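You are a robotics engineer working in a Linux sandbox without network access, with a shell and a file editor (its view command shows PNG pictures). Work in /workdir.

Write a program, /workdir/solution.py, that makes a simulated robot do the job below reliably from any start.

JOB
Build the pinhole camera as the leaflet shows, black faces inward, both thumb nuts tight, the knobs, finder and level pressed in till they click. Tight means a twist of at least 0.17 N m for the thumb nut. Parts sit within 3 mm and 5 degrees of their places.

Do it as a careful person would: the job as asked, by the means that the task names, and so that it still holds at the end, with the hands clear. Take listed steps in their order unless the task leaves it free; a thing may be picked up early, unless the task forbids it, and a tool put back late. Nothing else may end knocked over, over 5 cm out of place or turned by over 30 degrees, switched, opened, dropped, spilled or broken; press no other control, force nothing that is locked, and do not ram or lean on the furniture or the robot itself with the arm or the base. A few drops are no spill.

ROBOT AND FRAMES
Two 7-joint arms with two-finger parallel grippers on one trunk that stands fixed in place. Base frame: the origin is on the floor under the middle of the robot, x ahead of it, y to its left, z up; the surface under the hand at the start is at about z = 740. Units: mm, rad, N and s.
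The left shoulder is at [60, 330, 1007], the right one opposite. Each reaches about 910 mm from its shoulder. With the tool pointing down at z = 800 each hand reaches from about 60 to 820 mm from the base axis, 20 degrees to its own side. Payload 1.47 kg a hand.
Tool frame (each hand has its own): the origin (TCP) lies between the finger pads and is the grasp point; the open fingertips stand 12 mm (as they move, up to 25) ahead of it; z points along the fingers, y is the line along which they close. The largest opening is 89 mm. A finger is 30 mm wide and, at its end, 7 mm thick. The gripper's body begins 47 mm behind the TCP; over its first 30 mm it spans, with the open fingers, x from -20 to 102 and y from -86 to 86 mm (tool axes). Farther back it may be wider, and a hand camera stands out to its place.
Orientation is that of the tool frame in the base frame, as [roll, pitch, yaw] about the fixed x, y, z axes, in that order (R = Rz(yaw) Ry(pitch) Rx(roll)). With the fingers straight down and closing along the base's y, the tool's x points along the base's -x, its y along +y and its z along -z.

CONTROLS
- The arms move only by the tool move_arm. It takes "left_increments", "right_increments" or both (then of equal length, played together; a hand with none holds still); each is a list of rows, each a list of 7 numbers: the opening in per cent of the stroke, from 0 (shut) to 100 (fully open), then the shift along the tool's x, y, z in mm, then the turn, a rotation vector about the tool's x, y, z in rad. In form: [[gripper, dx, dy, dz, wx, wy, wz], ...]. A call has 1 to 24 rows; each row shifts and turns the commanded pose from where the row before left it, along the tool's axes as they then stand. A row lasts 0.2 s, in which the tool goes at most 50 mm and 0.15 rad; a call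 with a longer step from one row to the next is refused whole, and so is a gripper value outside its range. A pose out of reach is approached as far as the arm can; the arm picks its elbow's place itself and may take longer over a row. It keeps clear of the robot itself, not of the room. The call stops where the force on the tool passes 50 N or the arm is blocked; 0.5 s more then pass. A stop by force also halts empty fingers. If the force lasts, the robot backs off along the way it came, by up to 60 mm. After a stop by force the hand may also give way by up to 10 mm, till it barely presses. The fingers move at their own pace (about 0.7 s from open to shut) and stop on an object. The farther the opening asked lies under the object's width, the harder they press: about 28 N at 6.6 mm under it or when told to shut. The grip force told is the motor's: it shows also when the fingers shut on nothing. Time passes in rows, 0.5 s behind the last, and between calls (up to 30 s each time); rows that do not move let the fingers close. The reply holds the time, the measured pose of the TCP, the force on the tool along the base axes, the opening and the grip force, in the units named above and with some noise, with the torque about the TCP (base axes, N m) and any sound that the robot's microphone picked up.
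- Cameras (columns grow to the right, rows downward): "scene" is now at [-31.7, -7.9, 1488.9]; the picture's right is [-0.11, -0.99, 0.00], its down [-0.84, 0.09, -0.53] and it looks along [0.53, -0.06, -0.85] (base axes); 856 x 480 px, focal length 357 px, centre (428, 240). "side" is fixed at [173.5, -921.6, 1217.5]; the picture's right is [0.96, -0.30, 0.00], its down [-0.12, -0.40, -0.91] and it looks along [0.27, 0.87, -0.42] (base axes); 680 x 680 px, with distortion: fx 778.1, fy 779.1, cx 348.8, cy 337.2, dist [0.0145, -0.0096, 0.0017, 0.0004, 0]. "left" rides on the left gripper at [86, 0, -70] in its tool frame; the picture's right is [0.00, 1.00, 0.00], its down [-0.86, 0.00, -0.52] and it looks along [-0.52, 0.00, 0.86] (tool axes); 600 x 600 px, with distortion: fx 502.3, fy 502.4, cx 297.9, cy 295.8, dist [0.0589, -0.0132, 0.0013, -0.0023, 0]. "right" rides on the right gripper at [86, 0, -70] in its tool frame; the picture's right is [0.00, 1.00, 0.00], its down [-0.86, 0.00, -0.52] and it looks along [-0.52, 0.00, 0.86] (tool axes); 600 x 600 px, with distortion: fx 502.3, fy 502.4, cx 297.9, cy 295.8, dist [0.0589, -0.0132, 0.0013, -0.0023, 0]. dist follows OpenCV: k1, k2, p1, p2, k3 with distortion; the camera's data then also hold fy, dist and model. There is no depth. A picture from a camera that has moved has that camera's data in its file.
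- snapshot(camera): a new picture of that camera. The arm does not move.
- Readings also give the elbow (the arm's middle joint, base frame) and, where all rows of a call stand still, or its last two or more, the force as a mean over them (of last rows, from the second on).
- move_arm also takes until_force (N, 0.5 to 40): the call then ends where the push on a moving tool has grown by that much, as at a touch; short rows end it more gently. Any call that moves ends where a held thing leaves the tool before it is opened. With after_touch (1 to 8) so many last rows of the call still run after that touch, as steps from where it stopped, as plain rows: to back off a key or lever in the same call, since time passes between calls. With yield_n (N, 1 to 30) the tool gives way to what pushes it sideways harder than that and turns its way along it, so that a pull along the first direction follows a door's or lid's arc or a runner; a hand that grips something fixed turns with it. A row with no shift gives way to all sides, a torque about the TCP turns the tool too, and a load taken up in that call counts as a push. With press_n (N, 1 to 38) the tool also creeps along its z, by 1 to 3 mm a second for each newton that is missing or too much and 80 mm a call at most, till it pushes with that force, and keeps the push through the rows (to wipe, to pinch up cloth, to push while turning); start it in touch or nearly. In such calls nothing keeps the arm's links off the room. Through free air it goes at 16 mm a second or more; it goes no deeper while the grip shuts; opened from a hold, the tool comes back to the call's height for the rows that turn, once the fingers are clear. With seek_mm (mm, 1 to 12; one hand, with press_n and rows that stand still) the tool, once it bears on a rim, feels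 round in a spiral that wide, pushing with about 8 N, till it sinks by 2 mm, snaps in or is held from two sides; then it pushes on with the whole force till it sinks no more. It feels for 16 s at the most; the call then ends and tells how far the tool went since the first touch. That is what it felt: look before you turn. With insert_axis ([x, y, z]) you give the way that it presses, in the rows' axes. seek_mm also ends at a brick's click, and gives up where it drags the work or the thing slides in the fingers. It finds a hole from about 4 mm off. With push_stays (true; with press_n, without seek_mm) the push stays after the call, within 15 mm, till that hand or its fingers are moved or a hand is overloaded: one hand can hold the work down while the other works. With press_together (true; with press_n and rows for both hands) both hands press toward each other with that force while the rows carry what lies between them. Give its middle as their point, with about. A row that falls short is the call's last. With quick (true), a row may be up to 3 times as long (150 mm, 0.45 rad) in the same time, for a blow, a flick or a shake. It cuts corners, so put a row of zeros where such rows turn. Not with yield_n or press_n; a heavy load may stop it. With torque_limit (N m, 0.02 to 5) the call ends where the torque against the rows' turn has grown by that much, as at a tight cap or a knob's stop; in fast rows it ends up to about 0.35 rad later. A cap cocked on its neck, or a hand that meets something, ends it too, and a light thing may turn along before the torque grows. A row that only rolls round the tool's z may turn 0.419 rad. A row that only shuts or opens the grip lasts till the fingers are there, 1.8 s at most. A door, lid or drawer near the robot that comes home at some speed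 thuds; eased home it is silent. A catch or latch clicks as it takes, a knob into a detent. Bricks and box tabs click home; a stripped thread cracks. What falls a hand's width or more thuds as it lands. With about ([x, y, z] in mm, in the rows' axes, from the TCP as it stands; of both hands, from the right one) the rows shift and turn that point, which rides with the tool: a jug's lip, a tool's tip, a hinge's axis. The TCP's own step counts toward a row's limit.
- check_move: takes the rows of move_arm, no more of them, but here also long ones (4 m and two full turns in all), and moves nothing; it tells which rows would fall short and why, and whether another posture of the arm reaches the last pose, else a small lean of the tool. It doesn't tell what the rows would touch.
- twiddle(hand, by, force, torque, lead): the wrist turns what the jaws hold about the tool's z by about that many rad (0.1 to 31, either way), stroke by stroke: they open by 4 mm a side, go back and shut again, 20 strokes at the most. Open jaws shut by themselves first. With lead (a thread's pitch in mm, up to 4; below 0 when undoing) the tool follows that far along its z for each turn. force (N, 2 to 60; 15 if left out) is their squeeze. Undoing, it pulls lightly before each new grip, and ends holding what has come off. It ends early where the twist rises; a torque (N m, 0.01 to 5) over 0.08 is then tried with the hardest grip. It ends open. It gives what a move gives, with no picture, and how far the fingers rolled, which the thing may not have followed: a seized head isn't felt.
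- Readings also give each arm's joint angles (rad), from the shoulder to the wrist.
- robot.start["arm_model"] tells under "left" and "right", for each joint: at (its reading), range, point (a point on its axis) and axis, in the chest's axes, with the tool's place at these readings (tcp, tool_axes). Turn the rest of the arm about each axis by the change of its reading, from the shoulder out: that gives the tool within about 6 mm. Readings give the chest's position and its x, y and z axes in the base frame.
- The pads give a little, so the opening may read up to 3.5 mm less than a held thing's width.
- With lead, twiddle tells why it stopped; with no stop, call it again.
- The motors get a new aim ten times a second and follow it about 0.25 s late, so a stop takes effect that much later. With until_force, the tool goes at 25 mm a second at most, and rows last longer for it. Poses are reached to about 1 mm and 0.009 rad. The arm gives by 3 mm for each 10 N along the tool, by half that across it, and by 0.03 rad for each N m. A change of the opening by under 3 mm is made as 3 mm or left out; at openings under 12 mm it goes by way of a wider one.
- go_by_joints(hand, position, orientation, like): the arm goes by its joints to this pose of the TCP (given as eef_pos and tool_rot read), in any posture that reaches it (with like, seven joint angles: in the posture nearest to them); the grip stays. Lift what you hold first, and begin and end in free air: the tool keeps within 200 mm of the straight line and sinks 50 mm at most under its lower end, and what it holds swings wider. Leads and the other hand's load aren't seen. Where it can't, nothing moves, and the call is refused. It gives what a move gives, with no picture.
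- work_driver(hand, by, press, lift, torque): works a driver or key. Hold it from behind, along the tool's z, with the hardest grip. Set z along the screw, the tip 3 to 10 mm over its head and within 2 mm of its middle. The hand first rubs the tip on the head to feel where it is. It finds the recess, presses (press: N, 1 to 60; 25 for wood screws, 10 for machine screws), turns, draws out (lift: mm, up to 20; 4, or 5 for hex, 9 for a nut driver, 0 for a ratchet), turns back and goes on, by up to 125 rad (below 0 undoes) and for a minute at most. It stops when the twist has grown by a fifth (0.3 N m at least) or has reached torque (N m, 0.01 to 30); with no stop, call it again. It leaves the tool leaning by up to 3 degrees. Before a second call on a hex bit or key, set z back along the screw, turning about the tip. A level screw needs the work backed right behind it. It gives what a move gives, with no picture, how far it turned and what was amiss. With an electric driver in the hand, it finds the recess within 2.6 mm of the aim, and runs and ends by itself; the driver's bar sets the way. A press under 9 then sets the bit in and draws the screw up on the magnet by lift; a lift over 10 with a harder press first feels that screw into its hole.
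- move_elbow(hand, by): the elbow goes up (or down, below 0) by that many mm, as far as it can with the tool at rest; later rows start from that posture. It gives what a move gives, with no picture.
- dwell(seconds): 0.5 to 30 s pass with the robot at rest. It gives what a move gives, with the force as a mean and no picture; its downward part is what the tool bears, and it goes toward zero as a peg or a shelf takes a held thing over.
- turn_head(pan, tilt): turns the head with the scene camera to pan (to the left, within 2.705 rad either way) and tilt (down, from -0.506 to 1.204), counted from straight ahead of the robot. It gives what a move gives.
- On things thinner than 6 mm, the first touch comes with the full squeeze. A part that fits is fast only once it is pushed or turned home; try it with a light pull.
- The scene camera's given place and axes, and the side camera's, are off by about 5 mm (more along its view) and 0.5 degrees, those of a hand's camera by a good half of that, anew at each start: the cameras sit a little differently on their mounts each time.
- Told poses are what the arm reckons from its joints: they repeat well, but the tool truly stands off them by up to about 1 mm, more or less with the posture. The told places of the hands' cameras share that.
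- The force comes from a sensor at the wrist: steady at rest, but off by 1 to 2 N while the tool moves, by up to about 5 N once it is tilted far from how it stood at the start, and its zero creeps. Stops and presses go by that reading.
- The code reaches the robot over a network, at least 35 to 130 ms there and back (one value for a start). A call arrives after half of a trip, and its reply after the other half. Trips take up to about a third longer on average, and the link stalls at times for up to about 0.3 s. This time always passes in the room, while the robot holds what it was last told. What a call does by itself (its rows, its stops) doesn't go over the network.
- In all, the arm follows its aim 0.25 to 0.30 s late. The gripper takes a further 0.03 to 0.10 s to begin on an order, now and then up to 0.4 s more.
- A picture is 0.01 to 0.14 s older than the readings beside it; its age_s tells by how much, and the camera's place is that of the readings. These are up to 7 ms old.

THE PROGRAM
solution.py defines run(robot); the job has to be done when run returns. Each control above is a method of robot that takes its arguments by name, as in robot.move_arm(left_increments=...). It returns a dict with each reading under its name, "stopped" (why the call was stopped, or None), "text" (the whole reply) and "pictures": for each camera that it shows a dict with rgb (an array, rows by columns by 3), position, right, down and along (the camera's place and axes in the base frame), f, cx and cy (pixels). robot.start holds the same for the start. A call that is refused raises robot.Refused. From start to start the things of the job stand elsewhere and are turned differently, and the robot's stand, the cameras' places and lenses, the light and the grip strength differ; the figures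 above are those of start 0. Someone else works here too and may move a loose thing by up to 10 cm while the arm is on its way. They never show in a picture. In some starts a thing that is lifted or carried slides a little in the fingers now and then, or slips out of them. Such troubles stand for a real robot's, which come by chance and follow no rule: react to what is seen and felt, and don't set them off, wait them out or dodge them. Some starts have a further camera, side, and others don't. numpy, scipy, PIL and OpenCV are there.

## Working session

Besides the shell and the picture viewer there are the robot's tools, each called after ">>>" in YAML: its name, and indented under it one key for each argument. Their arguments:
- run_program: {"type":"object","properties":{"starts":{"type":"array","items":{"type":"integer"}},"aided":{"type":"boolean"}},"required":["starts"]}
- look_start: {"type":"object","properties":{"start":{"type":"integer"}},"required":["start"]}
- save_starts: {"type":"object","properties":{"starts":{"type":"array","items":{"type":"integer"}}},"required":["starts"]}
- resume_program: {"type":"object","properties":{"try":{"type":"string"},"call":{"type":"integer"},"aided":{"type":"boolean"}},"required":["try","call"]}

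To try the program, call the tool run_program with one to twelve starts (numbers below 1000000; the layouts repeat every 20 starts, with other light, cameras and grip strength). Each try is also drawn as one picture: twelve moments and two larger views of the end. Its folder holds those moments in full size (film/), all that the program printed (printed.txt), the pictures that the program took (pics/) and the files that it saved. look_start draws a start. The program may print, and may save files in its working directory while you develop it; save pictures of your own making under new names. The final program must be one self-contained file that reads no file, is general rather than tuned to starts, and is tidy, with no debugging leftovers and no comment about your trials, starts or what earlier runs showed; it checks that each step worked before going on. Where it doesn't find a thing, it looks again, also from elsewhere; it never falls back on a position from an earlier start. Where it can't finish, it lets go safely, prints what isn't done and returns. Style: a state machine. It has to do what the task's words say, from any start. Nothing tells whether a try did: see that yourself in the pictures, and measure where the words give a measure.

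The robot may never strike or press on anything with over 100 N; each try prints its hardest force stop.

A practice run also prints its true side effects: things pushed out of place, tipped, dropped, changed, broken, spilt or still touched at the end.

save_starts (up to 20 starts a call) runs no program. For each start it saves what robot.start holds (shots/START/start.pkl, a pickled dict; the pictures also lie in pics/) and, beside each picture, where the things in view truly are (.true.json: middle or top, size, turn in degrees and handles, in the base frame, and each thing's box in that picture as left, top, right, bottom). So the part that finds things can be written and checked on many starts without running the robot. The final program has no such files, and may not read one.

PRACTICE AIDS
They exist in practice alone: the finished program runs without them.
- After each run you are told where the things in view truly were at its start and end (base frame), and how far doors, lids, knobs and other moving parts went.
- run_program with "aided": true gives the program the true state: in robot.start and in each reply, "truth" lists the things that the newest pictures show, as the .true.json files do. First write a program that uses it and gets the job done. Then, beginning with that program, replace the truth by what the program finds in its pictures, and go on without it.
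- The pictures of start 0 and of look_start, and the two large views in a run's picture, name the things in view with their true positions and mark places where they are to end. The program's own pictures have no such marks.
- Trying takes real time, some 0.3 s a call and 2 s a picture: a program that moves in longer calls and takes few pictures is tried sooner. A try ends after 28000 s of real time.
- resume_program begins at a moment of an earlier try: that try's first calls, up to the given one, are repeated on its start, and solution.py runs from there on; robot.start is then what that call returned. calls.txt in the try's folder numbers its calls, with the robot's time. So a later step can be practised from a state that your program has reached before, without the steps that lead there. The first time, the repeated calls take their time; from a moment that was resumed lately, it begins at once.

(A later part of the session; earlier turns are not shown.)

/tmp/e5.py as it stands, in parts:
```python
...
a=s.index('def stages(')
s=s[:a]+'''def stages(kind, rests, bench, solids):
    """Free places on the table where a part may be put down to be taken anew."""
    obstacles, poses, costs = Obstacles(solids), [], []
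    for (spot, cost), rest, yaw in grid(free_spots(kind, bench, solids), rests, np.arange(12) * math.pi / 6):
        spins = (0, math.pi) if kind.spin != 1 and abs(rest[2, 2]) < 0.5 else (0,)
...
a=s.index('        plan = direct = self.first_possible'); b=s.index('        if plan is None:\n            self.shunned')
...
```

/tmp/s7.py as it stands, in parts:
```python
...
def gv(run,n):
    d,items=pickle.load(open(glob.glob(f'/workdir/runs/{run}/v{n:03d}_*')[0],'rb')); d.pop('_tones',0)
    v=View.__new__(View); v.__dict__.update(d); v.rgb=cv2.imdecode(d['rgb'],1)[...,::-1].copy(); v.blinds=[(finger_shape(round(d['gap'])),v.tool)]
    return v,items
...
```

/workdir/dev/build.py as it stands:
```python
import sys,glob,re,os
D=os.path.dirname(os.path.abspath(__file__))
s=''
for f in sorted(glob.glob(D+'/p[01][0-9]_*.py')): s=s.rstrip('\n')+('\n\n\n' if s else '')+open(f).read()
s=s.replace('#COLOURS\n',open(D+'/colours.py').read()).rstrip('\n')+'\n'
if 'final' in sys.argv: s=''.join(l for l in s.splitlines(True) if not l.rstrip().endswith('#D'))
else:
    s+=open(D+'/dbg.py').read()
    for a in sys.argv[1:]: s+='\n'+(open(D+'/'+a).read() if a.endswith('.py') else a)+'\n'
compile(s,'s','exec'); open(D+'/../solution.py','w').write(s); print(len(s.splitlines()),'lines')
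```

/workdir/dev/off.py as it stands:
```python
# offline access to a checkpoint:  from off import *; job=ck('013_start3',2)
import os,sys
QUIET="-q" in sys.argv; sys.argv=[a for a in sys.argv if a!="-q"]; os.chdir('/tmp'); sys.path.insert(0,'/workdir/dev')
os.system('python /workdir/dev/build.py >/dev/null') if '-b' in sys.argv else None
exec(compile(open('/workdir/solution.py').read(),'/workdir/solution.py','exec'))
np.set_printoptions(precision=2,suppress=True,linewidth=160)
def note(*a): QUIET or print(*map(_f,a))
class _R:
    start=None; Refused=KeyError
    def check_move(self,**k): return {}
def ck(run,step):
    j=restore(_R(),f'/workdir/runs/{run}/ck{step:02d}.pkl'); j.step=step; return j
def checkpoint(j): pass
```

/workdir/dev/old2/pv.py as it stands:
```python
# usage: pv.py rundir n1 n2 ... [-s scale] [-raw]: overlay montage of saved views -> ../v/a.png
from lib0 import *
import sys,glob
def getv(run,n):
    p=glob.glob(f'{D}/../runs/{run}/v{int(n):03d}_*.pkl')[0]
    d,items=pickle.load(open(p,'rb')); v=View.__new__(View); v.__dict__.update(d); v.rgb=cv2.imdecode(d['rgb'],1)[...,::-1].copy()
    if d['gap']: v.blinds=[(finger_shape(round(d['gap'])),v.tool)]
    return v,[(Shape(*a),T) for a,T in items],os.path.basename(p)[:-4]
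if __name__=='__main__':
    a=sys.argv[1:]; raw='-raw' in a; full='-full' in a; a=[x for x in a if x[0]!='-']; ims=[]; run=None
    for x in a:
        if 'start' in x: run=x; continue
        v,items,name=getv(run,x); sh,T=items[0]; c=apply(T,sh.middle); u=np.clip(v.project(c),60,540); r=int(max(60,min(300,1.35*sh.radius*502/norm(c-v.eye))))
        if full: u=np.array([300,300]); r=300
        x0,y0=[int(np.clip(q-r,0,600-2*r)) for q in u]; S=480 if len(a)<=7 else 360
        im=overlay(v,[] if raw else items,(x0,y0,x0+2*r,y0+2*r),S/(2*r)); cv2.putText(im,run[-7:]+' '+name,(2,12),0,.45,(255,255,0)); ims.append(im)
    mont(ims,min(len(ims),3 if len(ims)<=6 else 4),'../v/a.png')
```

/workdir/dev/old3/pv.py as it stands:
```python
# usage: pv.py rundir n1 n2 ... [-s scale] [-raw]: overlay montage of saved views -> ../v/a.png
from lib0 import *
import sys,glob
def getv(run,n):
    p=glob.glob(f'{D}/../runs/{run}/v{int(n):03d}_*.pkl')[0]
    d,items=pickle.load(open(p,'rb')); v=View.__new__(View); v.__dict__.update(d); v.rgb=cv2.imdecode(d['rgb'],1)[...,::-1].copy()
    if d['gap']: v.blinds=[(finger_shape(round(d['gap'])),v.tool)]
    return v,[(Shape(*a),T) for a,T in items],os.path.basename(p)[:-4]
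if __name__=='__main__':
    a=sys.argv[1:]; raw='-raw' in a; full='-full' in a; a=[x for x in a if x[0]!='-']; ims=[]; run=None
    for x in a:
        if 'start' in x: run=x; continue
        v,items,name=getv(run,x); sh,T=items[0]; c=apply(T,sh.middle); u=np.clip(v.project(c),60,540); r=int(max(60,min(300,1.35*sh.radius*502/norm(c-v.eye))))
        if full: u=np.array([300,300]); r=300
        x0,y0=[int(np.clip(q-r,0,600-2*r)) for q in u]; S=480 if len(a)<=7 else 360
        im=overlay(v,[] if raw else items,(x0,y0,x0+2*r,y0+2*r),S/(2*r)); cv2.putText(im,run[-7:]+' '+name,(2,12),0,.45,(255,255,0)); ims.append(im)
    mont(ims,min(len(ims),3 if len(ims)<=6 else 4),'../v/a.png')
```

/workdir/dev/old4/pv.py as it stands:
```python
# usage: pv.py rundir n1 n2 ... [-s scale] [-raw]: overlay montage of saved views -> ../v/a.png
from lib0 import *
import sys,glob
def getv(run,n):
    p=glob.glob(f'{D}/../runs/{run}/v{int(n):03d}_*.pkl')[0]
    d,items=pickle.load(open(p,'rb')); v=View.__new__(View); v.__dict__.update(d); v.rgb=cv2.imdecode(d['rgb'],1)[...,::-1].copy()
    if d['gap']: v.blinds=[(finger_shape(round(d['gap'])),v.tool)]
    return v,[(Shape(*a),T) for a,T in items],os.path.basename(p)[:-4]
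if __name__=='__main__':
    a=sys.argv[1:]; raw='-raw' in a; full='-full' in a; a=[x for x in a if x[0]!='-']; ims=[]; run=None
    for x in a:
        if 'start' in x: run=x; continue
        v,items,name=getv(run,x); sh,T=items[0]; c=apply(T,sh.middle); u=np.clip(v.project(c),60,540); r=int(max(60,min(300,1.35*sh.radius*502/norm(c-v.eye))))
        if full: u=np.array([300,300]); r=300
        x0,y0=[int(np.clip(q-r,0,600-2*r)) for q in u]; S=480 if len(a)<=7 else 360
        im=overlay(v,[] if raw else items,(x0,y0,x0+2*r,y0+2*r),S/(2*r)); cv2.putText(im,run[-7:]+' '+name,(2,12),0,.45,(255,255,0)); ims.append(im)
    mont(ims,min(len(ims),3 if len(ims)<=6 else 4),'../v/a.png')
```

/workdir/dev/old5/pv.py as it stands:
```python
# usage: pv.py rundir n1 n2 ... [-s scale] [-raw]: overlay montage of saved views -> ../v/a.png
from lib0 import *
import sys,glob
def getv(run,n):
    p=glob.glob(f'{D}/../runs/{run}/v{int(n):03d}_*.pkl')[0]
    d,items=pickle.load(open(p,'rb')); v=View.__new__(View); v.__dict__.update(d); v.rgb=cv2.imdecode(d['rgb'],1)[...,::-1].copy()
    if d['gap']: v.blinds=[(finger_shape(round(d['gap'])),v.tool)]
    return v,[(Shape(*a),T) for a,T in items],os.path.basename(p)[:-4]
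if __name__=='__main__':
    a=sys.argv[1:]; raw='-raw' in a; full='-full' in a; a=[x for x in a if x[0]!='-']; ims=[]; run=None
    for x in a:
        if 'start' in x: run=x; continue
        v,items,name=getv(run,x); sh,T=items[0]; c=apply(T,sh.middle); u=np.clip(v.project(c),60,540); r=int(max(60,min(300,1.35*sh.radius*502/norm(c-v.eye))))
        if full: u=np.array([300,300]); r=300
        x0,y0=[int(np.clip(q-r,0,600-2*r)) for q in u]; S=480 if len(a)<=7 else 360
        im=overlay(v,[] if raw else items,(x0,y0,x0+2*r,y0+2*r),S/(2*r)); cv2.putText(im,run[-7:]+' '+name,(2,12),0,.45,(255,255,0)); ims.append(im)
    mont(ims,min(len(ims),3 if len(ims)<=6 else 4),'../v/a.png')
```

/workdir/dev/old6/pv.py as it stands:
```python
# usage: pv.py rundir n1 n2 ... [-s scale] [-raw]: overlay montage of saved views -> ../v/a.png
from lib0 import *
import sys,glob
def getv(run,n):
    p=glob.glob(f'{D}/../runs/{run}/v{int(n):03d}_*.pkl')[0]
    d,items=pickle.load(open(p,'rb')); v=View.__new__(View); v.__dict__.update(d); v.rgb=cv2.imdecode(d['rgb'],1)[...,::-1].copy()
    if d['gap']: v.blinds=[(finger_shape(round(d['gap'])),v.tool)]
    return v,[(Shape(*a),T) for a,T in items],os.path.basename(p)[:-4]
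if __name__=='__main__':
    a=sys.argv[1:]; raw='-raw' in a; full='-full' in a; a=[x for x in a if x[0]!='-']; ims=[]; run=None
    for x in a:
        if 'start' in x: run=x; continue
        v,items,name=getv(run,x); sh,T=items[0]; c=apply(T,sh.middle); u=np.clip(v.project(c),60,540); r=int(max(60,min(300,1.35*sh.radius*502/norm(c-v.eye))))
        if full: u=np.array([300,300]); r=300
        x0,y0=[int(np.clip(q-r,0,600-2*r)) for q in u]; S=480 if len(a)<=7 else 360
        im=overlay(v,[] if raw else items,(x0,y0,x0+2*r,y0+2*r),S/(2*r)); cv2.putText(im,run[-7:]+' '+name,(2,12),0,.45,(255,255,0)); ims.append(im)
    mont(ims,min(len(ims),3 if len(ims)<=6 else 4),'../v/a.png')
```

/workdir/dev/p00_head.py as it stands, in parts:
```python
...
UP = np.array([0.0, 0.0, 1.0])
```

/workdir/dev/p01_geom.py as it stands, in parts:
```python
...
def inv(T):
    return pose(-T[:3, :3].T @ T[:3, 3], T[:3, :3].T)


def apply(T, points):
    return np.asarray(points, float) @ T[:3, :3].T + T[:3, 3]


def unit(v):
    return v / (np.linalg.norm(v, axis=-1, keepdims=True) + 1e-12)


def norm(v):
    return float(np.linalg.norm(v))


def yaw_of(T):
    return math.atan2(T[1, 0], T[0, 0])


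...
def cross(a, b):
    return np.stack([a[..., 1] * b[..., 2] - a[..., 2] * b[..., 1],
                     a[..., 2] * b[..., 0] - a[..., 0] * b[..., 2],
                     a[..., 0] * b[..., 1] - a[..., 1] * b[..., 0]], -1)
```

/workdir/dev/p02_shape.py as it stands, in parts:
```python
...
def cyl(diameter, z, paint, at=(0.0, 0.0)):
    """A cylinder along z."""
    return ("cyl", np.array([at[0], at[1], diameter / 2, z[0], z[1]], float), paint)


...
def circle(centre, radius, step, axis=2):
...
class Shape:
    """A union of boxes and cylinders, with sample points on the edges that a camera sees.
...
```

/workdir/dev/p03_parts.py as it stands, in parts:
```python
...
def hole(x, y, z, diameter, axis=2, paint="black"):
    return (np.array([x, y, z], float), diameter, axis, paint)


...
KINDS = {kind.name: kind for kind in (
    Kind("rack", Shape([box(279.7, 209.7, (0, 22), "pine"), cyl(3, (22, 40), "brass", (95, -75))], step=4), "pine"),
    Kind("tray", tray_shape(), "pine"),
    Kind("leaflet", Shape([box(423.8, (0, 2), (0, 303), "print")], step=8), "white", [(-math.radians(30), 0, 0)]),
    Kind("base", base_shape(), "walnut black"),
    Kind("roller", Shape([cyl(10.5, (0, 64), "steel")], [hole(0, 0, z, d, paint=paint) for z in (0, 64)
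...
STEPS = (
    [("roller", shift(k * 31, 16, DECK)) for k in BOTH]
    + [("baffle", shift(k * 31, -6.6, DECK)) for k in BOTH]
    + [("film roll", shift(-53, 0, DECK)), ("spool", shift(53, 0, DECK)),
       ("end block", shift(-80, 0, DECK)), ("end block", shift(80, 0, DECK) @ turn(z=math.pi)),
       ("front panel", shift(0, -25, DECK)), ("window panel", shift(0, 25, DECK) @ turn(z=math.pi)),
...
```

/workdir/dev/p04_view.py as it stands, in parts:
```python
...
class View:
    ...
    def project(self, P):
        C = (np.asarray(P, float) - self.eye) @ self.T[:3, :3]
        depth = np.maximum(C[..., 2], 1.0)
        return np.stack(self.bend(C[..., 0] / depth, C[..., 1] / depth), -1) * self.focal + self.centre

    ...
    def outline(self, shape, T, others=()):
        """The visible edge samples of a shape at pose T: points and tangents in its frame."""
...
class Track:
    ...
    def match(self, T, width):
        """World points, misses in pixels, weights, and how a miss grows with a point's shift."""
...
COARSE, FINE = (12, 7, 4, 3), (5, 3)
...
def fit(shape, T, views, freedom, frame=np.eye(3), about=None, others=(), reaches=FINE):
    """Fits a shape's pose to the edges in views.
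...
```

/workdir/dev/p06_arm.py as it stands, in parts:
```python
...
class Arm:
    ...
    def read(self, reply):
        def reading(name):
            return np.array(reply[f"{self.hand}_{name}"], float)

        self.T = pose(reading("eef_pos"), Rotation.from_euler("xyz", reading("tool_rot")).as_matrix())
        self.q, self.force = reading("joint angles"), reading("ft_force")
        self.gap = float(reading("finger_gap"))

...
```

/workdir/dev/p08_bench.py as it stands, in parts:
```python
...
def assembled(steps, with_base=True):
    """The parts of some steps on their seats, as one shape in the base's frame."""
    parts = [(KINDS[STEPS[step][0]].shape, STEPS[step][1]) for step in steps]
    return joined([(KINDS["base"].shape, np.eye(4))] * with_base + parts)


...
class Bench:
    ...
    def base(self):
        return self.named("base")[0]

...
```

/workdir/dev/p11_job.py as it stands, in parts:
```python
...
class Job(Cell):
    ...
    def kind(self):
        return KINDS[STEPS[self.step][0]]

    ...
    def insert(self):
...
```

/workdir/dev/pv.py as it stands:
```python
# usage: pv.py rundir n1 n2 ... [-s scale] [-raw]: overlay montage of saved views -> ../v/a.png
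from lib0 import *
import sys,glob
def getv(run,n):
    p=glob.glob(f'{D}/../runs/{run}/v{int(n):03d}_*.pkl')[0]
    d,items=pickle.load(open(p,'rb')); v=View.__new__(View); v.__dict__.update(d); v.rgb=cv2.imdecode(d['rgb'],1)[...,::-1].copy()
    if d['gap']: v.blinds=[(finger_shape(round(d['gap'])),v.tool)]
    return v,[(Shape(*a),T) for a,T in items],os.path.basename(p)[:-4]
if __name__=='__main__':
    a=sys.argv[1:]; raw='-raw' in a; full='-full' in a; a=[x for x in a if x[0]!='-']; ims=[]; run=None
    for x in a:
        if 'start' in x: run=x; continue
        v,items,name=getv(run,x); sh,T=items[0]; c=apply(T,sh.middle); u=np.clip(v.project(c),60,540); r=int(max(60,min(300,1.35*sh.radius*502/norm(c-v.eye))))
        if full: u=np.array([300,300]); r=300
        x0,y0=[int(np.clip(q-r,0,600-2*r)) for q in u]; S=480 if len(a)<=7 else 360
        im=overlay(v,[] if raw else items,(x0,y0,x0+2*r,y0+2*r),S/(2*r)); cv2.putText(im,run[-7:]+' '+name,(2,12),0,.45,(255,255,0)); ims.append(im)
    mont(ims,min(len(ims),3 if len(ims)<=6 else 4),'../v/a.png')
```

```bash
cd /workdir/dev; export OMP_NUM_THREADS=1; python build.py >/dev/null; cat /tmp/s7.py | head -30; grep -n "def level" -A5 p0*.py; grep -n "def near_to" -A8 p0*.py; grep -n "def assembled" -A22 p08_bench.py; cat > /tmp/z1.py <<'E'
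import sys; sys.path.insert(0,'/workdir/dev'); sys.path.insert(0,'/tmp')
from off import *
from s7 import gv
np.set_printoptions(precision=2,suppress=True)
run='034_start56'
j=ck(run,17); b=j.bench
for n in (78,79,98,99,103,136,163,164):
    view,items=gv(run,n)
    held=[(KINDS['finder'].shape,items[0][1])]; T0=items[1][1]
    out=f'{n}: '
    for fz in (0.02,0.3,0.6):
        T,share,ev=fit(b.base.kind.shape,T0,[view],(1.2,1.2,fz,0.0002,0.0002,0.012),others=held,reaches=COARSE[1:])
        out+=f' | {T[:3,3]} {yaw_of(T)*57.3:.1f} {share:.2f} {ev:.0f}'
    print(out)
E
python /tmp/z1.py -q
```

```text
import sys; sys.path.insert(0,'/workdir/dev')
from off import *
import glob
def gv(run,n):
    d,items=pickle.load(open(glob.glob(f'/workdir/runs/{run}/v{n:03d}_*')[0],'rb')); d.pop('_tones',0)
    v=View.__new__(View); v.__dict__.update(d); v.rgb=cv2.imdecode(d['rgb'],1)[...,::-1].copy(); v.blinds=[(finger_shape(round(d['gap'])),v.tool)]
    return v,items
def case(run,step,ns,T0=None,plan=True):
    print('=====',run,step); j=ck(run,step); j.within_reach=lambda p:True; b=j.bench
    vs=[gv(run,n) for n in ns]; T=vs[0][1][0][1]
    th=min(b.named(j.kind.name),key=lambda t:norm(t.T[:3,3]-T[:3,3])); th.T=T if T0 is None else T0(T); th.slotted=False; j.thing=th
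    for k in range(len(vs)):
        f=b.refind(th,[v for v,_ in vs[:k+1]],True); f=b.doubt; print('found',f.middle,f.T[2,:3],f.merit,f.support)
    th.T=f.T; t=time.time()
    try: j.make_plan(); print('place',j.plan.place.part[:3,3],j.plan.place.part[2,:3])
    except Trouble as e: print('TROUBLE',e)
    print('t',time.time()-t); return j
if __name__=='__main__':
    case('024_start41',11,(66,67)); case('024_start40',11,(63,64)); case('024_start50',11,(61,)); case('024_start44',3,(25,))
    for r in ('024_start48','024_start49'):
        n=int(sorted(glob.glob(f'/workdir/runs/{r}/v*inspect*'))[-1].split('/v')[-1][:3]); case(r,8,(n,))
p08_bench.py:8:def level(T):
p08_bench.py-9-    """A pose set flat on the table."""
p08_bench.py-10-    return pose((T[0, 3], T[1, 3], TABLE), rot((0, 0, yaw_of(T))))
p08_bench.py-11-
p08_bench.py-12-
p08_bench.py-13-def nearer_way(T, model):
p05_find.py:237:def near_to(solids, shape, T, within=90.0):
p05_find.py-238-    middle = apply(T, shape.middle)
p05_find.py-239-    return [(other, U) for other, U in solids
p05_find.py-240-            if other.distance(apply(inv(U), middle)[None])[0] < shape.radius + within]
p05_find.py-241-
p05_find.py-242-
p05_find.py-243-def best_of(finds):
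p05_find.py-244-    """Of several readings of one thing, that which explains most."""
p05_find.py-245-    area, evidence = max(find.area for find in finds) + 1, max(max(find.evidence for find in finds), 5)
25:def assembled(steps, with_base=True):
26-    """The parts of some steps on their seats, as one shape in the base's frame."""
27-    parts = [(KINDS[STEPS[step][0]].shape, STEPS[step][1]) for step in steps]
28-    return joined([(KINDS["base"].shape, np.eye(4))] * with_base + parts)
29-
30-
31-def spun_like(kind, T, model):
32-    """A round part's pose T, spun about its axis to be most like another."""
33-    if kind.spin:
34-        return T
35-    x = T[:3, :3].T @ model[:3, 0]
36-    return T @ turn(z=math.atan2(x[1], x[0]))
37-
38-
39-class Thing:
40-    def __init__(self, kind, T):
41-        self.kind, self.T, self.slotted = kind, T, False
42-
43-    @property
44-    def solid(self):
45-        return self.kind.shape, self.T
46-
47-    @property
78:  | [ 514.7  -121.76  740.  ] -108.6 0.38 37 | [ 516.42 -122.18  741.7 ] -108.3 0.54 135 | [ 516.49 -122.22  741.8 ] -108.3 0.54 140
79:  | [ 514.86 -121.88  740.  ] -108.8 0.35 23 | [ 516.55 -122.28  741.42] -108.4 0.51 127 | [ 516.7  -122.24  741.54] -108.4 0.51 132
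98:  | [ 515.26 -120.99  740.02] -108.6 0.40 40 | [ 516.16 -121.18  741.1 ] -108.4 0.49 104 | [ 516.29 -121.24  741.26] -108.4 0.50 109
99:  | [ 515.02 -120.85  740.02] -108.8 0.28 -16 | [ 516.28 -121.08  741.25] -108.5 0.44 84 | [ 516.41 -121.1   741.4 ] -108.5 0.44 86
103:  | [ 516.19 -119.22  740.02] -108.1 0.31 20 | [ 516.9  -120.23  741.74] -108.4 0.49 114 | [ 517.16 -120.51  742.02] -108.3 0.55 149
136:  | [ 517.26 -121.93  740.01] -108.2 0.45 37 | [ 517.67 -121.29  741.79] -108.3 0.61 98 | [ 517.7  -121.33  742.2 ] -108.3 0.64 110
163:  | [ 516.3  -120.74  740.05] -108.4 0.53 114 | [ 516.62 -120.93  740.49] -108.4 0.62 171 | [ 516.62 -120.93  740.5 ] -108.4 0.62 172
164:  | [ 516.1  -121.18  740.06] -108.7 0.49 106 | [ 516.47 -121.19  740.55] -108.5 0.58 158 | [ 516.49 -121.18  740.57] -108.5 0.57 158
```

```bash
cd /workdir/dev; export OMP_NUM_THREADS=1; cat > /tmp/z2.py <<'E'
import sys,re; sys.path.insert(0,'/workdir/dev'); sys.path.insert(0,'/tmp')
from off import *
from s7 import gv
import collections
np.set_printoptions(precision=2,suppress=True)
rows=[]
for run in [r for r in sys.argv[1:] if r[0]!='-']:
    L=open(f'/workdir/runs/{run}/log.txt').read().split('\n'); step=None; last=None
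    for i,l in enumerate(L):
        if l.startswith('CHECKPOINT'): step=int(l.split()[2])
        m=re.match(r'pic v(\d+)_sight',l)
        if m: last=int(m.group(1))
        if l.startswith('aligned'):
            hs=[]
            for k in range(i+1,len(L)):
                if L[k].startswith('lowered'): hs.append((float(L[k].split()[1]),L[k-1].startswith('STOPPED')))
                if L[k].startswith(('== release','== run_down','TROUBLE','aligned')): break
            if not hs: continue
            view,items=gv(run,last); kind=KINDS[STEPS[step][0]]; shape=assembled(tuple(range(step)))
            held=[(kind.shape,items[0][1])]; T0=items[1][1]
            A=fit(shape,T0,[view],(1.2,1.2,0.02,0.0002,0.0002,0.012),others=held,reaches=COARSE[1:])
            B=fit(shape,T0,[view],(1.2,1.2,0.6,0.0002,0.0002,0.012),others=held,reaches=COARSE[1:])
            rows.append((run,step,B[0][2,3]-740,norm((B[0]-A[0])[:2,3]),A[2],B[2],A[1],B[1],hs))
pickle.dump(rows,open('/tmp/z2.pkl','wb'))
for step in range(19):
    R=[r for r in rows if r[1]==step]
    if R: print(step,STEPS[step][0][:6],'dz',np.array([r[2] for r in R]).round(1),'lat %.2f'%np.mean([r[3] for r in R]),'ev %.0f>%.0f'%(np.mean([r[4] for r in R]),np.mean([r[5] for r in R])),'\n      seat',np.array([r[8][-1][0] if r[8][-1][1] else np.nan for r in R]).round(1),'tries',[len(r[8]) for r in R])
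E
timeout 560 python /tmp/z2.py -q 026_start45 026_start53 026_start54 026_start55 026_start56 026_start57 026_start58 026_start59 026_start60 026_start61 026_start62 026_start63
```

```text
0 roller dz [0.1 0.3 0.2 0.8 0.4 0.6 0.2 0.1 0.5 0.4 0.3 0.3] lat 0.15 ev 117>122 
      seat [ nan  nan  0.4  nan  nan  0.1 -0.1  nan  nan  nan  nan  nan] tries [1, 1, 1, 1, 1, 1, 1, 1, 1, 1, 1, 1]
1 roller dz [0.3 0.3 0.5 0.8 0.2 0.7 0.1 0.1 0.2 0.5 0.  0.1] lat 0.11 ev 122>129 
      seat [ nan  nan  nan  nan  nan  nan  nan  nan -0.7  nan  nan  nan] tries [1, 1, 1, 1, 1, 1, 1, 1, 1, 1, 1, 1]
2 baffle dz [ 0.2  0.   0.3  0.4  1.3  0.3  1.1  0.3 -0.1  0.2  0.4 -0.9] lat 0.19 ev 169>184 
      seat [-0.2  nan  nan  0.3  nan  nan  nan  nan  nan  nan  0.3  nan] tries [3, 1, 1, 1, 1, 1, 2, 1, 1, 1, 1, 1]
3 baffle dz [ 0.6 -0.5  0.   0.4  1.2  0.4  1.2  0.  -0.6  0.2 -0.5 -0.8] lat 0.19 ev 163>182 
      seat [nan nan nan nan nan 0.  nan nan nan nan 1.3 nan] tries [1, 1, 1, 1, 2, 1, 1, 1, 1, 1, 1, 1]
4 film r dz [-0.3 -0.5 -0.1  0.8  0.9  0.1  0.4 -0.6 -0.5  0.9 -1.1 -0.6] lat 0.26 ev 70>75 
      seat [ nan  nan -0.2  nan  nan  0.5  nan  nan  nan  nan  nan  nan] tries [1, 1, 3, 2, 1, 1, 1, 1, 1, 1, 1, 1]
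5 spool dz [ 0.2 -0.5  0.2  0.2  1.3 -0.5 -0.1  1.1  0.2 -0.3 -0.6] lat 0.11 ev 55>58 
      seat [nan nan nan nan nan nan nan nan nan nan nan] tries [1, 1, 1, 1, 1, 1, 1, 1, 2, 1, 1]
6 end bl dz [ 0.4 -0.   0.4  0.6  0.   0.5 -0.3  0.6  0.7 -0.7 -1.5] lat 0.17 ev 67>70 
      seat [0.5 nan 0.3 nan 0.7 0.5 0.2 0.2 nan nan nan] tries [1, 1, 1, 1, 1, 1, 1, 1, 1, 1, 1]
7 end bl dz [ 0.6  0.2 -0.1  1.   1.1  0.4  0.5 -0.6  0.3 -0.6 -0.5] lat 0.23 ev 72>76 
      seat [ 0.8  nan  nan  nan  0.6  nan  nan  0.6  nan -0.1  0.4] tries [1, 1, 1, 1, 1, 1, 1, 1, 1, 1, 1]
8 front  dz [1.  0.  0.2 0.4 0.4 0.4 1.3 1.3 1.  0.2 0.4 0.5 0.9 0.9] lat 0.17 ev 59>65 
      seat [ 0.9 66.4 35.  60.1  2.8  nan  nan  nan  nan  nan  nan  nan  0.1  nan] tries [2, 13, 13, 13, 2, 1, 1, 1, 1, 1, 1, 1, 7, 1]
9 window dz [-0.3 -0.2 -0.1  0.9  0.9  0.2 -0.1 -0.7  1.3  1.3 -0.1] lat 0.19 ev 59>62 
      seat [nan nan nan 1.5 nan nan nan nan nan 4.  nan] tries [1, 1, 1, 2, 1, 1, 1, 1, 1, 1, 1]
10 pinhol dz [ 2.   1.3 -0.2  0.5  1.4 -0.5  0.2  0.8  1.   0.9  0.7  0.7] lat 0.22 ev 87>100 
      seat [ nan  nan  nan  nan  nan  nan 64.9  nan  nan  nan  nan  nan] tries [1, 1, 1, 1, 2, 1, 13, 1, 1, 1, 1, 1]
11 top pl dz [0. 0. 0. 0. 0. 0. 0. 0. 0. 0. 0.] lat 0.00 ev 0>0 
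      seat [nan nan nan nan nan nan nan nan nan nan nan] tries [9, 1, 1, 1, 5, 1, 1, 1, 1, 2, 3]
12 thumb  dz [0.4 1.1 0.5 0.2 0.4 0.8 0.3 0.5 0.3] lat 0.30 ev 62>68 
      seat [5.5 5.9 5.8 5.2 5.6 5.7 6.7 5.5 5.8] tries [1, 1, 1, 3, 1, 1, 7, 1, 1]
13 thumb  dz [0.9 0.6 0.8 0.9 2.3 0.4 0.8 0.2 1.  0.1 0.4] lat 0.34 ev 69>81 
      seat [6.7 nan 6.  4.2 5.8 5.8 5.2 5.1 6.  5.4 6.6] tries [4, 1, 1, 3, 1, 1, 1, 1, 1, 1, 3]
14 knob dz [0.2 0.  0.  0.2 0.2 0.1 0.4] lat 0.15 ev 37>39 
      seat [nan nan nan nan nan nan nan] tries [1, 1, 1, 1, 1, 1, 1]
15 knob dz [ 0.2 -0.2  0.4 -0.   0.3  0.2 -0.2] lat 0.12 ev 32>33 
      seat [nan nan nan nan nan nan nan] tries [1, 1, 1, 1, 2, 1, 1]
16 level dz [ 0.5  0.   0.6  0.4 -0.3  0.5  0.2] lat 0.18 ev 49>56 
      seat [nan 3.5 nan nan nan nan 3.2] tries [3, 1, 1, 1, 1, 1, 1]
17 finder dz [ 0.2  0.7 -0.2  0.3 -0. ] lat 0.15 ev 103>118 
      seat [nan nan nan nan nan] tries [1, 1, 1, 1, 1]
18 shutte dz [0.4 0.5 0.3 1. ] lat 0.25 ev 90>96 
      seat [nan nan nan nan] tries [1, 1, 1, 1]
```

```bash
cd /workdir/dev; export OMP_NUM_THREADS=1; cat /workdir/runs/02[2-6]_*/log.txt /workdir/runs/034*/log.txt | awk '/^CHECKPOINT/{n=$4} /^touch/{t=$2} /^pressed/{if(n!="")a[n]=a[n]" "t"/"$2} END{for(k in a)print k,a[k]}' | cut -c1-330; cat > /tmp/z3.py <<'E'
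import sys; sys.path.insert(0,'/workdir/dev'); sys.path.insert(0,'/tmp')
from off import *
from s7 import gv
# orthographic re-projection onto the plane through a part's axis, facing the camera
def ortho(view,T,size=16,z0=-10,z1=22,px=15):
    e=apply(inv(T),view.eye); n=unit(e*(1,1,0)); u=cross(UP,n)
    xs=np.arange(-size,size,1/px); zs=np.arange(z1,z0,-1/px)
    P=xs[None,:,None]*u+zs[:,None,None]*UP
    return P,u,n
tiles=[]
for run,n,step,part in (('034_start56',164,17,16),('034_start56',79,17,16),('034_start56',136,17,16),('034_start56',165,18,16),('034_start56',164,17,None),('034_start56',162,17,None)):
    view,items=gv(run,n)
    if part:
        shape=assembled(tuple(range(17))); held=[(KINDS['finder'].shape,items[0][1])]
        B=fit(shape,items[1][1],[view],(1.2,1.2,0.8,0.0002,0.0002,0.012),others=held,reaches=COARSE[1:])[0]
        T=B@STEPS[part][1]; sh=KINDS['level'].shape
    else: T=items[0][1]; sh=KINDS['finder'].shape
    c=view.project(apply(T,(0,0,5 if part else -2))); mm=view.focal[0]/norm(view.eye-T[:3,3]); k=15/mm
    M=np.array([[k,0,240-k*c[0]],[0,k,240-k*c[1]]]); im=cv2.warpAffine(view.rgb,M,(480,480),flags=cv2.INTER_CUBIC)
    im=(255*(im/255.)**0.75).astype(np.uint8).copy()
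    P,D=view.outline(sh,T)
    for p in view.project(apply(T,P))*k+M[:,2]: cv2.circle(im,tuple(np.round(p).astype(int).tolist()),1,(255,0,0),-1)
    tiles.append(im)
cv2.imwrite('/workdir/v/a.png',np.vstack([np.hstack(tiles[:3]),np.hstack(tiles[3:])])[...,::-1])
E
python /tmp/z3.py -q
```

```text
window  -0.03/-0.13
level  0.87/-0.63 0.47/-0.73 0.57/-0.83 0.57/-0.83 0.77/-0.63 0.27/-1.13 0.37/-1.33 0.57/-1.03 0.47/-1.03 -0.03/-1.23
knob  1.67/0.27 1.37/-0.03 1.57/0.37 1.67/0.47 1.37/0.07 1.47/0.07 1.27/0.17 1.97/0.47 1.27/-0.13 1.37/0.07 1.27/-0.33 1.77/0.27 1.27/-0.13 1.37/-0.03 0.97/-0.53 1.27/0.07 0.17/-1.13 2.67/0.97
top  9.37/9.37 10.47/10.47
finder  -1.13/-8.03 -0.83/-8.33 -0.83/-7.93 -0.33/-7.73 1.37/0.07 1.37/-0.03 1.87/0.07 1.77/0.17 1.27/-0.23 1.27/-0.03 1.37/-0.33 1.07/-0.73
```

View /workdir/v/a.png

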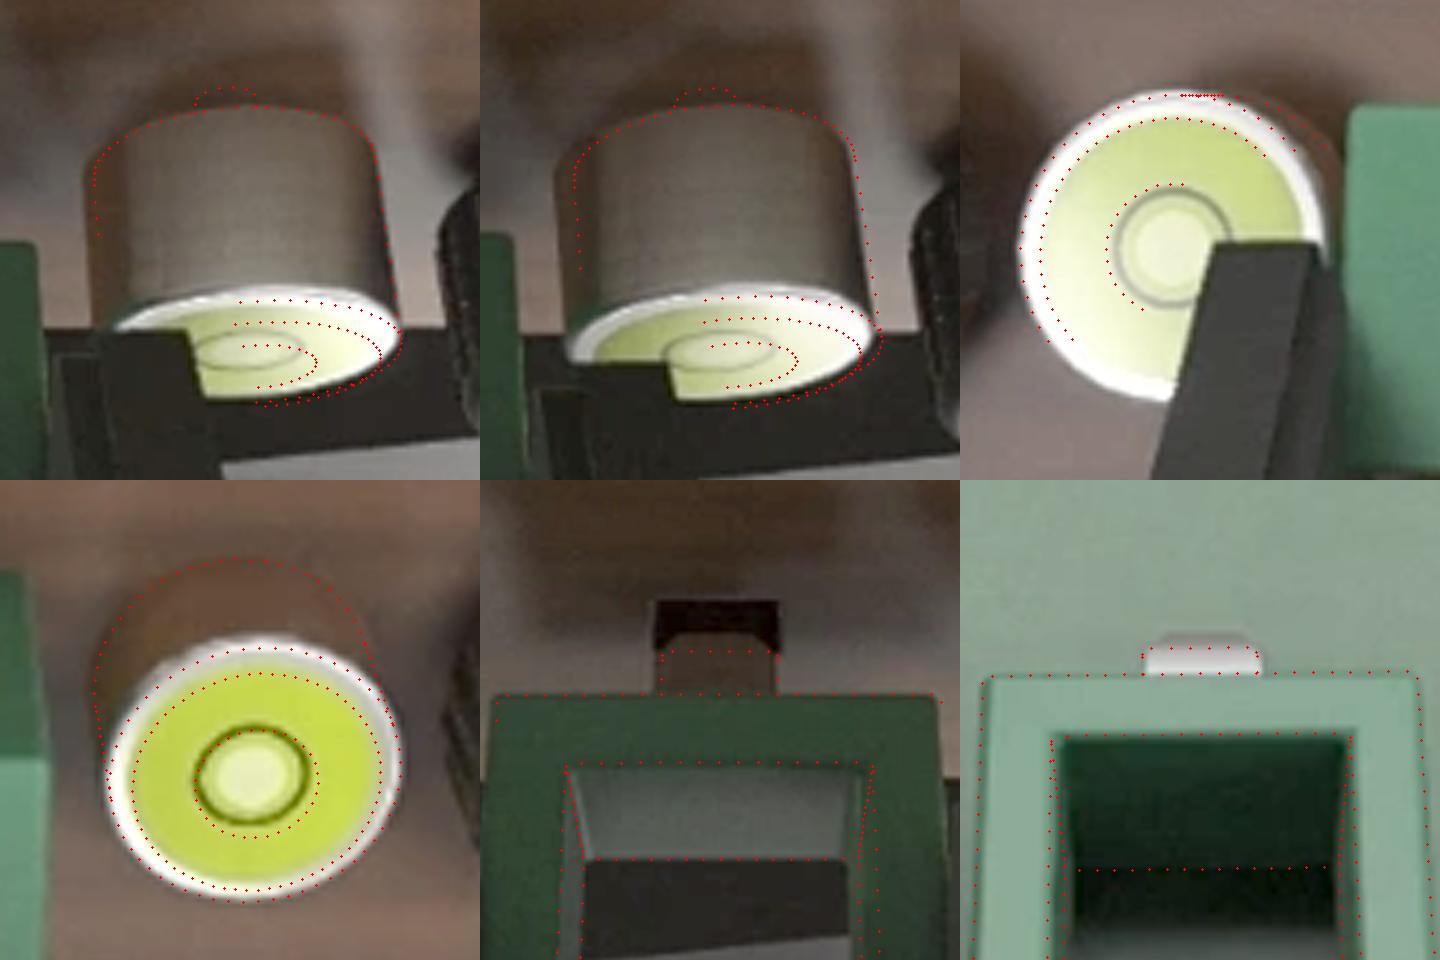

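```bash
cd /workdir/dev; export OMP_NUM_THREADS=1; grep -a -A1 -E "^(inspect|approach) level moved" /workdir/runs/0[23]*/log.txt | grep -v "^--" | sed 's/.*runs\///; s/\/log.txt[-:]/ /' | awk '/level/{z=$10; m=$12; r=$1; next} {print r,$3,z,m}' | tr '\n' ';' | cut -c1-2500
```

```text
021_start5 v018_inspect 1.00 1.00;021_start5 v021_inspect 1.00 1.08;021_start5 v024_inspect 1.00 1.05;022_start5 v018_inspect 1.00 1.20;022_start5 v019_inspect 1.00 1.19;022_start5 v020_approach 1.00 1.22;023_start5 v018_inspect 1.00 1.24;023_start5 v019_inspect 1.00 1.34;023_start5 v020_approach 1.00 1.50;026_start53 v161_inspect 1.00 1.50;026_start53 v162_approach 1.00 1.32;026_start54 v102_inspect 1.00 1.34;026_start54 v103_inspect 1.00 1.17;026_start54 v104_approach 1.00 1.08;026_start55 v105_inspect 0.81 1.32;026_start55 v106_inspect 1.00 1.13;026_start55 v107_approach 1.00 0.94;026_start58 v109_inspect 1.00 1.25;026_start58 v110_inspect 1.00 1.31;026_start58 v111_approach 1.00 1.61;026_start59 v112_inspect 1.00 1.28;026_start59 v113_inspect 1.00 1.27;026_start59 v114_approach 1.00 1.13;026_start60 v125_inspect 1.00 1.54;026_start60 v126_approach 1.00 1.43;026_start62 v105_inspect 1.00 1.15;026_start62 v106_inspect 1.00 1.11;026_start62 v107_approach 1.00 1.40;034_start56 v041_inspect 1.00 1.36;034_start56 v042_inspect 1.00 1.32;034_start56 v047_inspect 0.81 1.18;034_start56 v048_inspect 0.81 0.91;034_start56 v050_inspect 0.81 1.22;034_start56 v051_inspect 0.81 0.96;034_start56 v053_inspect 0.81 1.18;034_start56 v054_inspect 0.85 1.20;034_start56 v055_approach 0.85 0.92;034_start56 v065_inspect 0.81 1.14;034_start56 v066_inspect 0.81 1.11;034_start56 v067_approach 0.82 1.13;
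```

```bash
cd /workdir/dev; export OMP_NUM_THREADS=1; python pv.py 034_start56 48 51 54 65 66 67
```

```text
(no output)
```

View /workdir/v/a.png

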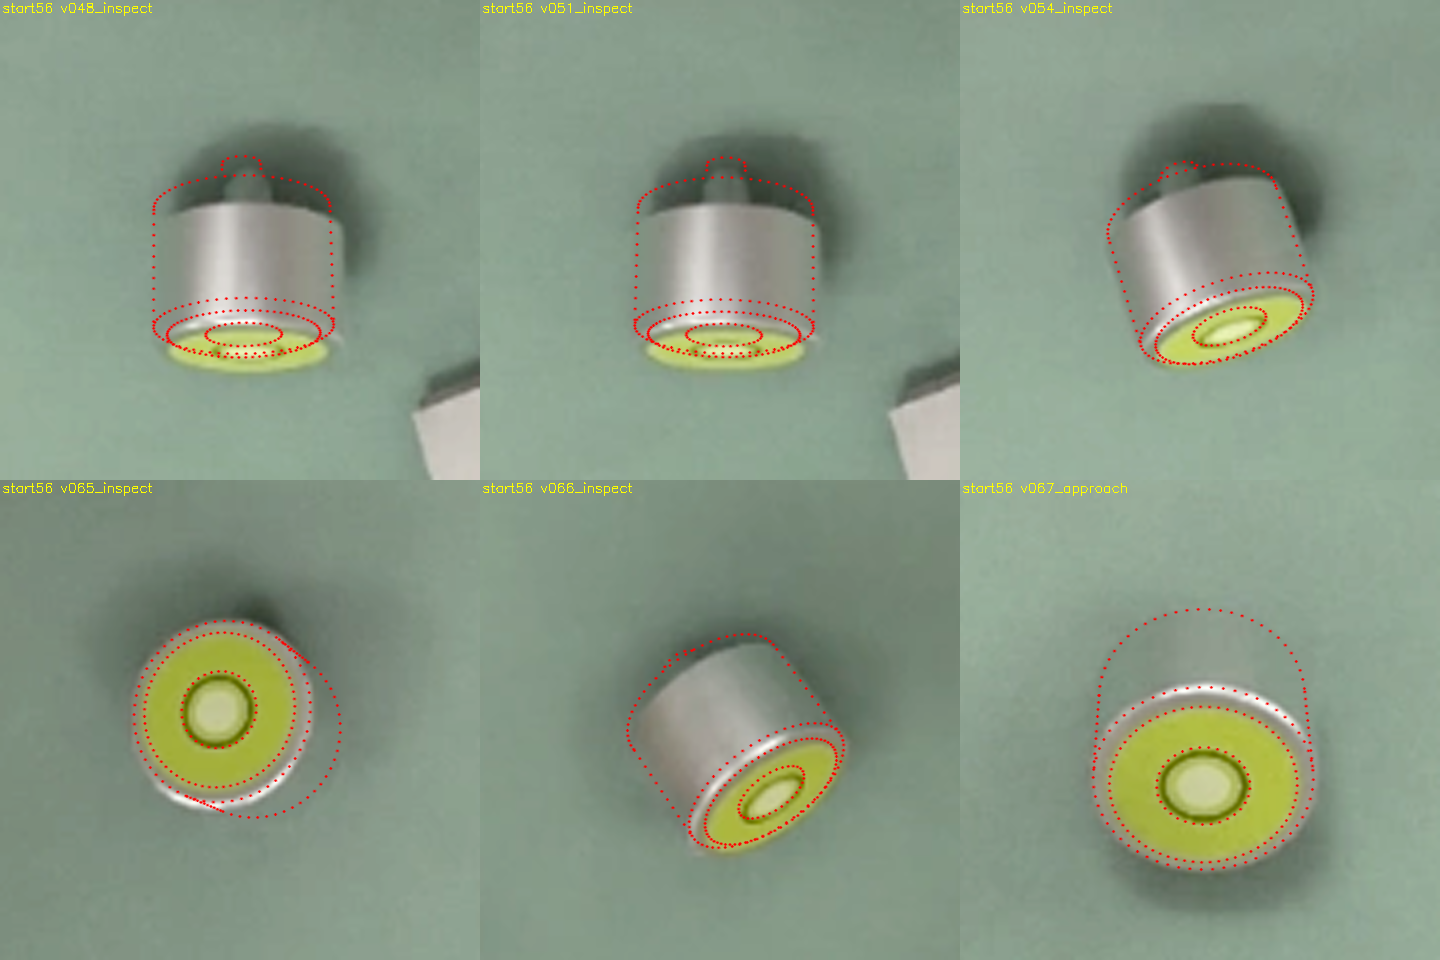

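```bash
cd /workdir/dev; export OMP_NUM_THREADS=1; sed -n 1,222p p02_shape.py | grep -n "def edges" -B2 -A60 | cut -d- -f2- | head -90; cat > /tmp/z4.py <<'E'
import sys; sys.path.insert(0,'/workdir/dev'); sys.path.insert(0,'/tmp')
from off import *
from s7 import gv
np.set_printoptions(precision=2,suppress=True)
def mk(D=19,H=12,zd=12.3,d1=16.2,d2=7.4):
    return Shape([cyl(D,(0,H),'steel')],[hole(0,0,zd,d,paint='lime') for d in (d1,d2)],step=1.2)
cases=[('034_start56',(47,48)),('034_start56',(50,51)),('034_start56',(53,54,55)),('034_start56',(65,66,67)),('026_start54',(102,103,104)),('026_start55',(105,106,107)),('026_start58',(109,110,111)),('026_start59',(112,113,114)),('026_start62',(105,106,107)),('034_start56',(41,42))]
data=[]
for run,ns in cases:
    vs=[gv(run,n) for n in ns]; T=vs[-1][1][0][1]; data.append(([v for v,_ in vs],T))
def ev(sh,show=False):
    tot=0
    for k,(vs,T) in enumerate(data):
        for _ in range(2): T,share,e=fit(sh,T,vs,(3,3,3,0.1,0.1,0.1),reaches=COARSE)
        tot+=share
        if show: print(cases[k],'z0 %.2f tilt %.3f share %.2f'%(T[2,3]-740,math.acos(T[2,2]),share))
    return tot/len(data)
print(ev(mk(),True))
for kw in (dict(D=18.5),dict(D=19.4),dict(H=11.5),dict(zd=12.0),dict(zd=12.8),dict(zd=13.3),dict(d1=15.4),dict(d1=16.8),dict(d2=7.0),dict(d2=7.8)): print(kw,'%.3f'%ev(mk(**kw)))
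E
python /tmp/z4.py -q
```

```text
        return np.where(inside.any(1), self.paints[inside.argmax(1)], -1)

153:    def edges(self, eye):
        """Edge points and their tangents, with the cylinders' outlines as seen from eye."""
        points, tangents = [self.points], [self.tangents]
        for P, D in self.bevels:
            if (eye[2] - P[0, 2]) * (P[0, 2] - self.middle[2]) < 0:
                points.append(P)
                tangents.append(D)
        for x, y, r, z0, z1 in self.cyls:
            dx, dy = eye[0] - x, eye[1] - y
            far = math.hypot(dx, dy)
            if far > 1.5 * r and z1 - z0 > 2:
                for side in (-1, 1):
                    a = math.atan2(dy, dx) + side * math.acos(r / far)
                    px, py = x + r * math.cos(a), y + r * math.sin(a)
                    P, D = segment((px, py, z0), (px, py, z1), self.step)
                    points.append(P)
                    tangents.append(D)
        return np.vstack(points), np.vstack(tangents)

    def cast(self, eye, rays, grow=0.0):
        """Where the rays eye + t * ray first meet the shape: t (inf for none) and paint."""
        rays = np.where(np.abs(rays) < 1e-9, 1e-9, rays).astype(np.float32)
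        over = 1 / rays
        hits = []
        if len(self.boxes):
            near, far = -np.inf, np.inf
            for a in range(3):
                t0 = (self.boxes[:, 0, a] - grow - eye[a]).astype(np.float32)[:, None] * over[:, a]
                t1 = (self.boxes[:, 1, a] + grow - eye[a]).astype(np.float32)[:, None] * over[:, a]
                near = np.maximum(near, np.minimum(t0, t1))
                far = np.minimum(far, np.maximum(t0, t1))
            hits.append(np.where((near < far) & (far > 0), near, np.inf))
        if len(self.cyls):
            x, y, r, z0, z1 = (self.cyls - [eye[0], eye[1], -grow, eye[2] + grow,
                                            eye[2] - grow]).T[..., None].astype(np.float32)
            flat = rays[:, 0] ** 2 + rays[:, 1] ** 2
            mid = (x * rays[:, 0] + y * rays[:, 1]) / flat
            left = r * r - (x * rays[:, 1] - y * rays[:, 0]) ** 2 / flat
            half = np.sqrt(np.maximum(left, 0) / flat)
            t0, t1 = z0 * over[:, 2], z1 * over[:, 2]
            near = np.maximum(mid - half, np.minimum(t0, t1))
            far = np.minimum(mid + half, np.maximum(t0, t1))
            hits.append(np.where((left > 0) & (near < far) & (far > 0), near, np.inf))
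        hits = np.vstack(hits)
        first = hits.argmin(0)
        return hits[first, np.arange(len(rays))], self.paints[first]

    def distance(self, P):
        """How far each point is from the shape; below zero inside it."""
        x, y, z = P.T
        lo, hi, c = self.boxes[:, 0, :, None], self.boxes[:, 1, :, None], self.cyls[:, :, None]
        a, b, d = (np.maximum(lo[:, i] - p, p - hi[:, i]) for i, p in enumerate((x, y, z)))
        radial = np.hypot(x - c[:, 0], y - c[:, 1]) - c[:, 2]
        a, b = np.vstack([a, radial]), np.vstack([b, np.full_like(radial, -1e3)])
        d = np.vstack([d, np.maximum(c[:, 3] - z, z - c[:, 4])])
        outside = np.sqrt(np.maximum(a, 0) ** 2 + np.maximum(b, 0) ** 2 + np.maximum(d, 0) ** 2)
        return (outside + np.minimum(np.maximum(np.maximum(a, b), d), 0)).min(0)


def gone(shape, A, B):
    """The farthest that a point of a shape moves between two poses."""
('034_start56', (47, 48)) z0 8.97 tilt 0.824 share 0.50
('034_start56', (50, 51)) z0 8.86 tilt 0.831 share 0.53
('034_start56', (53, 54, 55)) z0 8.78 tilt 0.674 share 0.71
('034_start56', (65, 66, 67)) z0 7.26 tilt 0.616 share 0.51
('026_start54', (102, 103, 104)) z0 6.77 tilt 0.025 share 0.53
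('026_start55', (105, 106, 107)) z0 6.98 tilt 0.035 share 0.62
('026_start58', (109, 110, 111)) z0 7.57 tilt 0.017 share 0.58
('026_start59', (112, 113, 114)) z0 5.87 tilt 0.014 share 0.61
('026_start62', (105, 106, 107)) z0 6.68 tilt 0.030 share 0.60
('034_start56', (41, 42)) z0 9.22 tilt 0.039 share 0.69
0.587941914629533
{'D': 18.5} 0.591
{'D': 19.4} 0.565
{'H': 11.5} 0.605
{'zd': 12.0} 0.583
{'zd': 12.8} 0.613
{'zd': 13.3} 0.593
{'d1': 15.4} 0.560
{'d1': 16.8} 0.563
{'d2': 7.0} 0.571
{'d2': 7.8} 0.600
```

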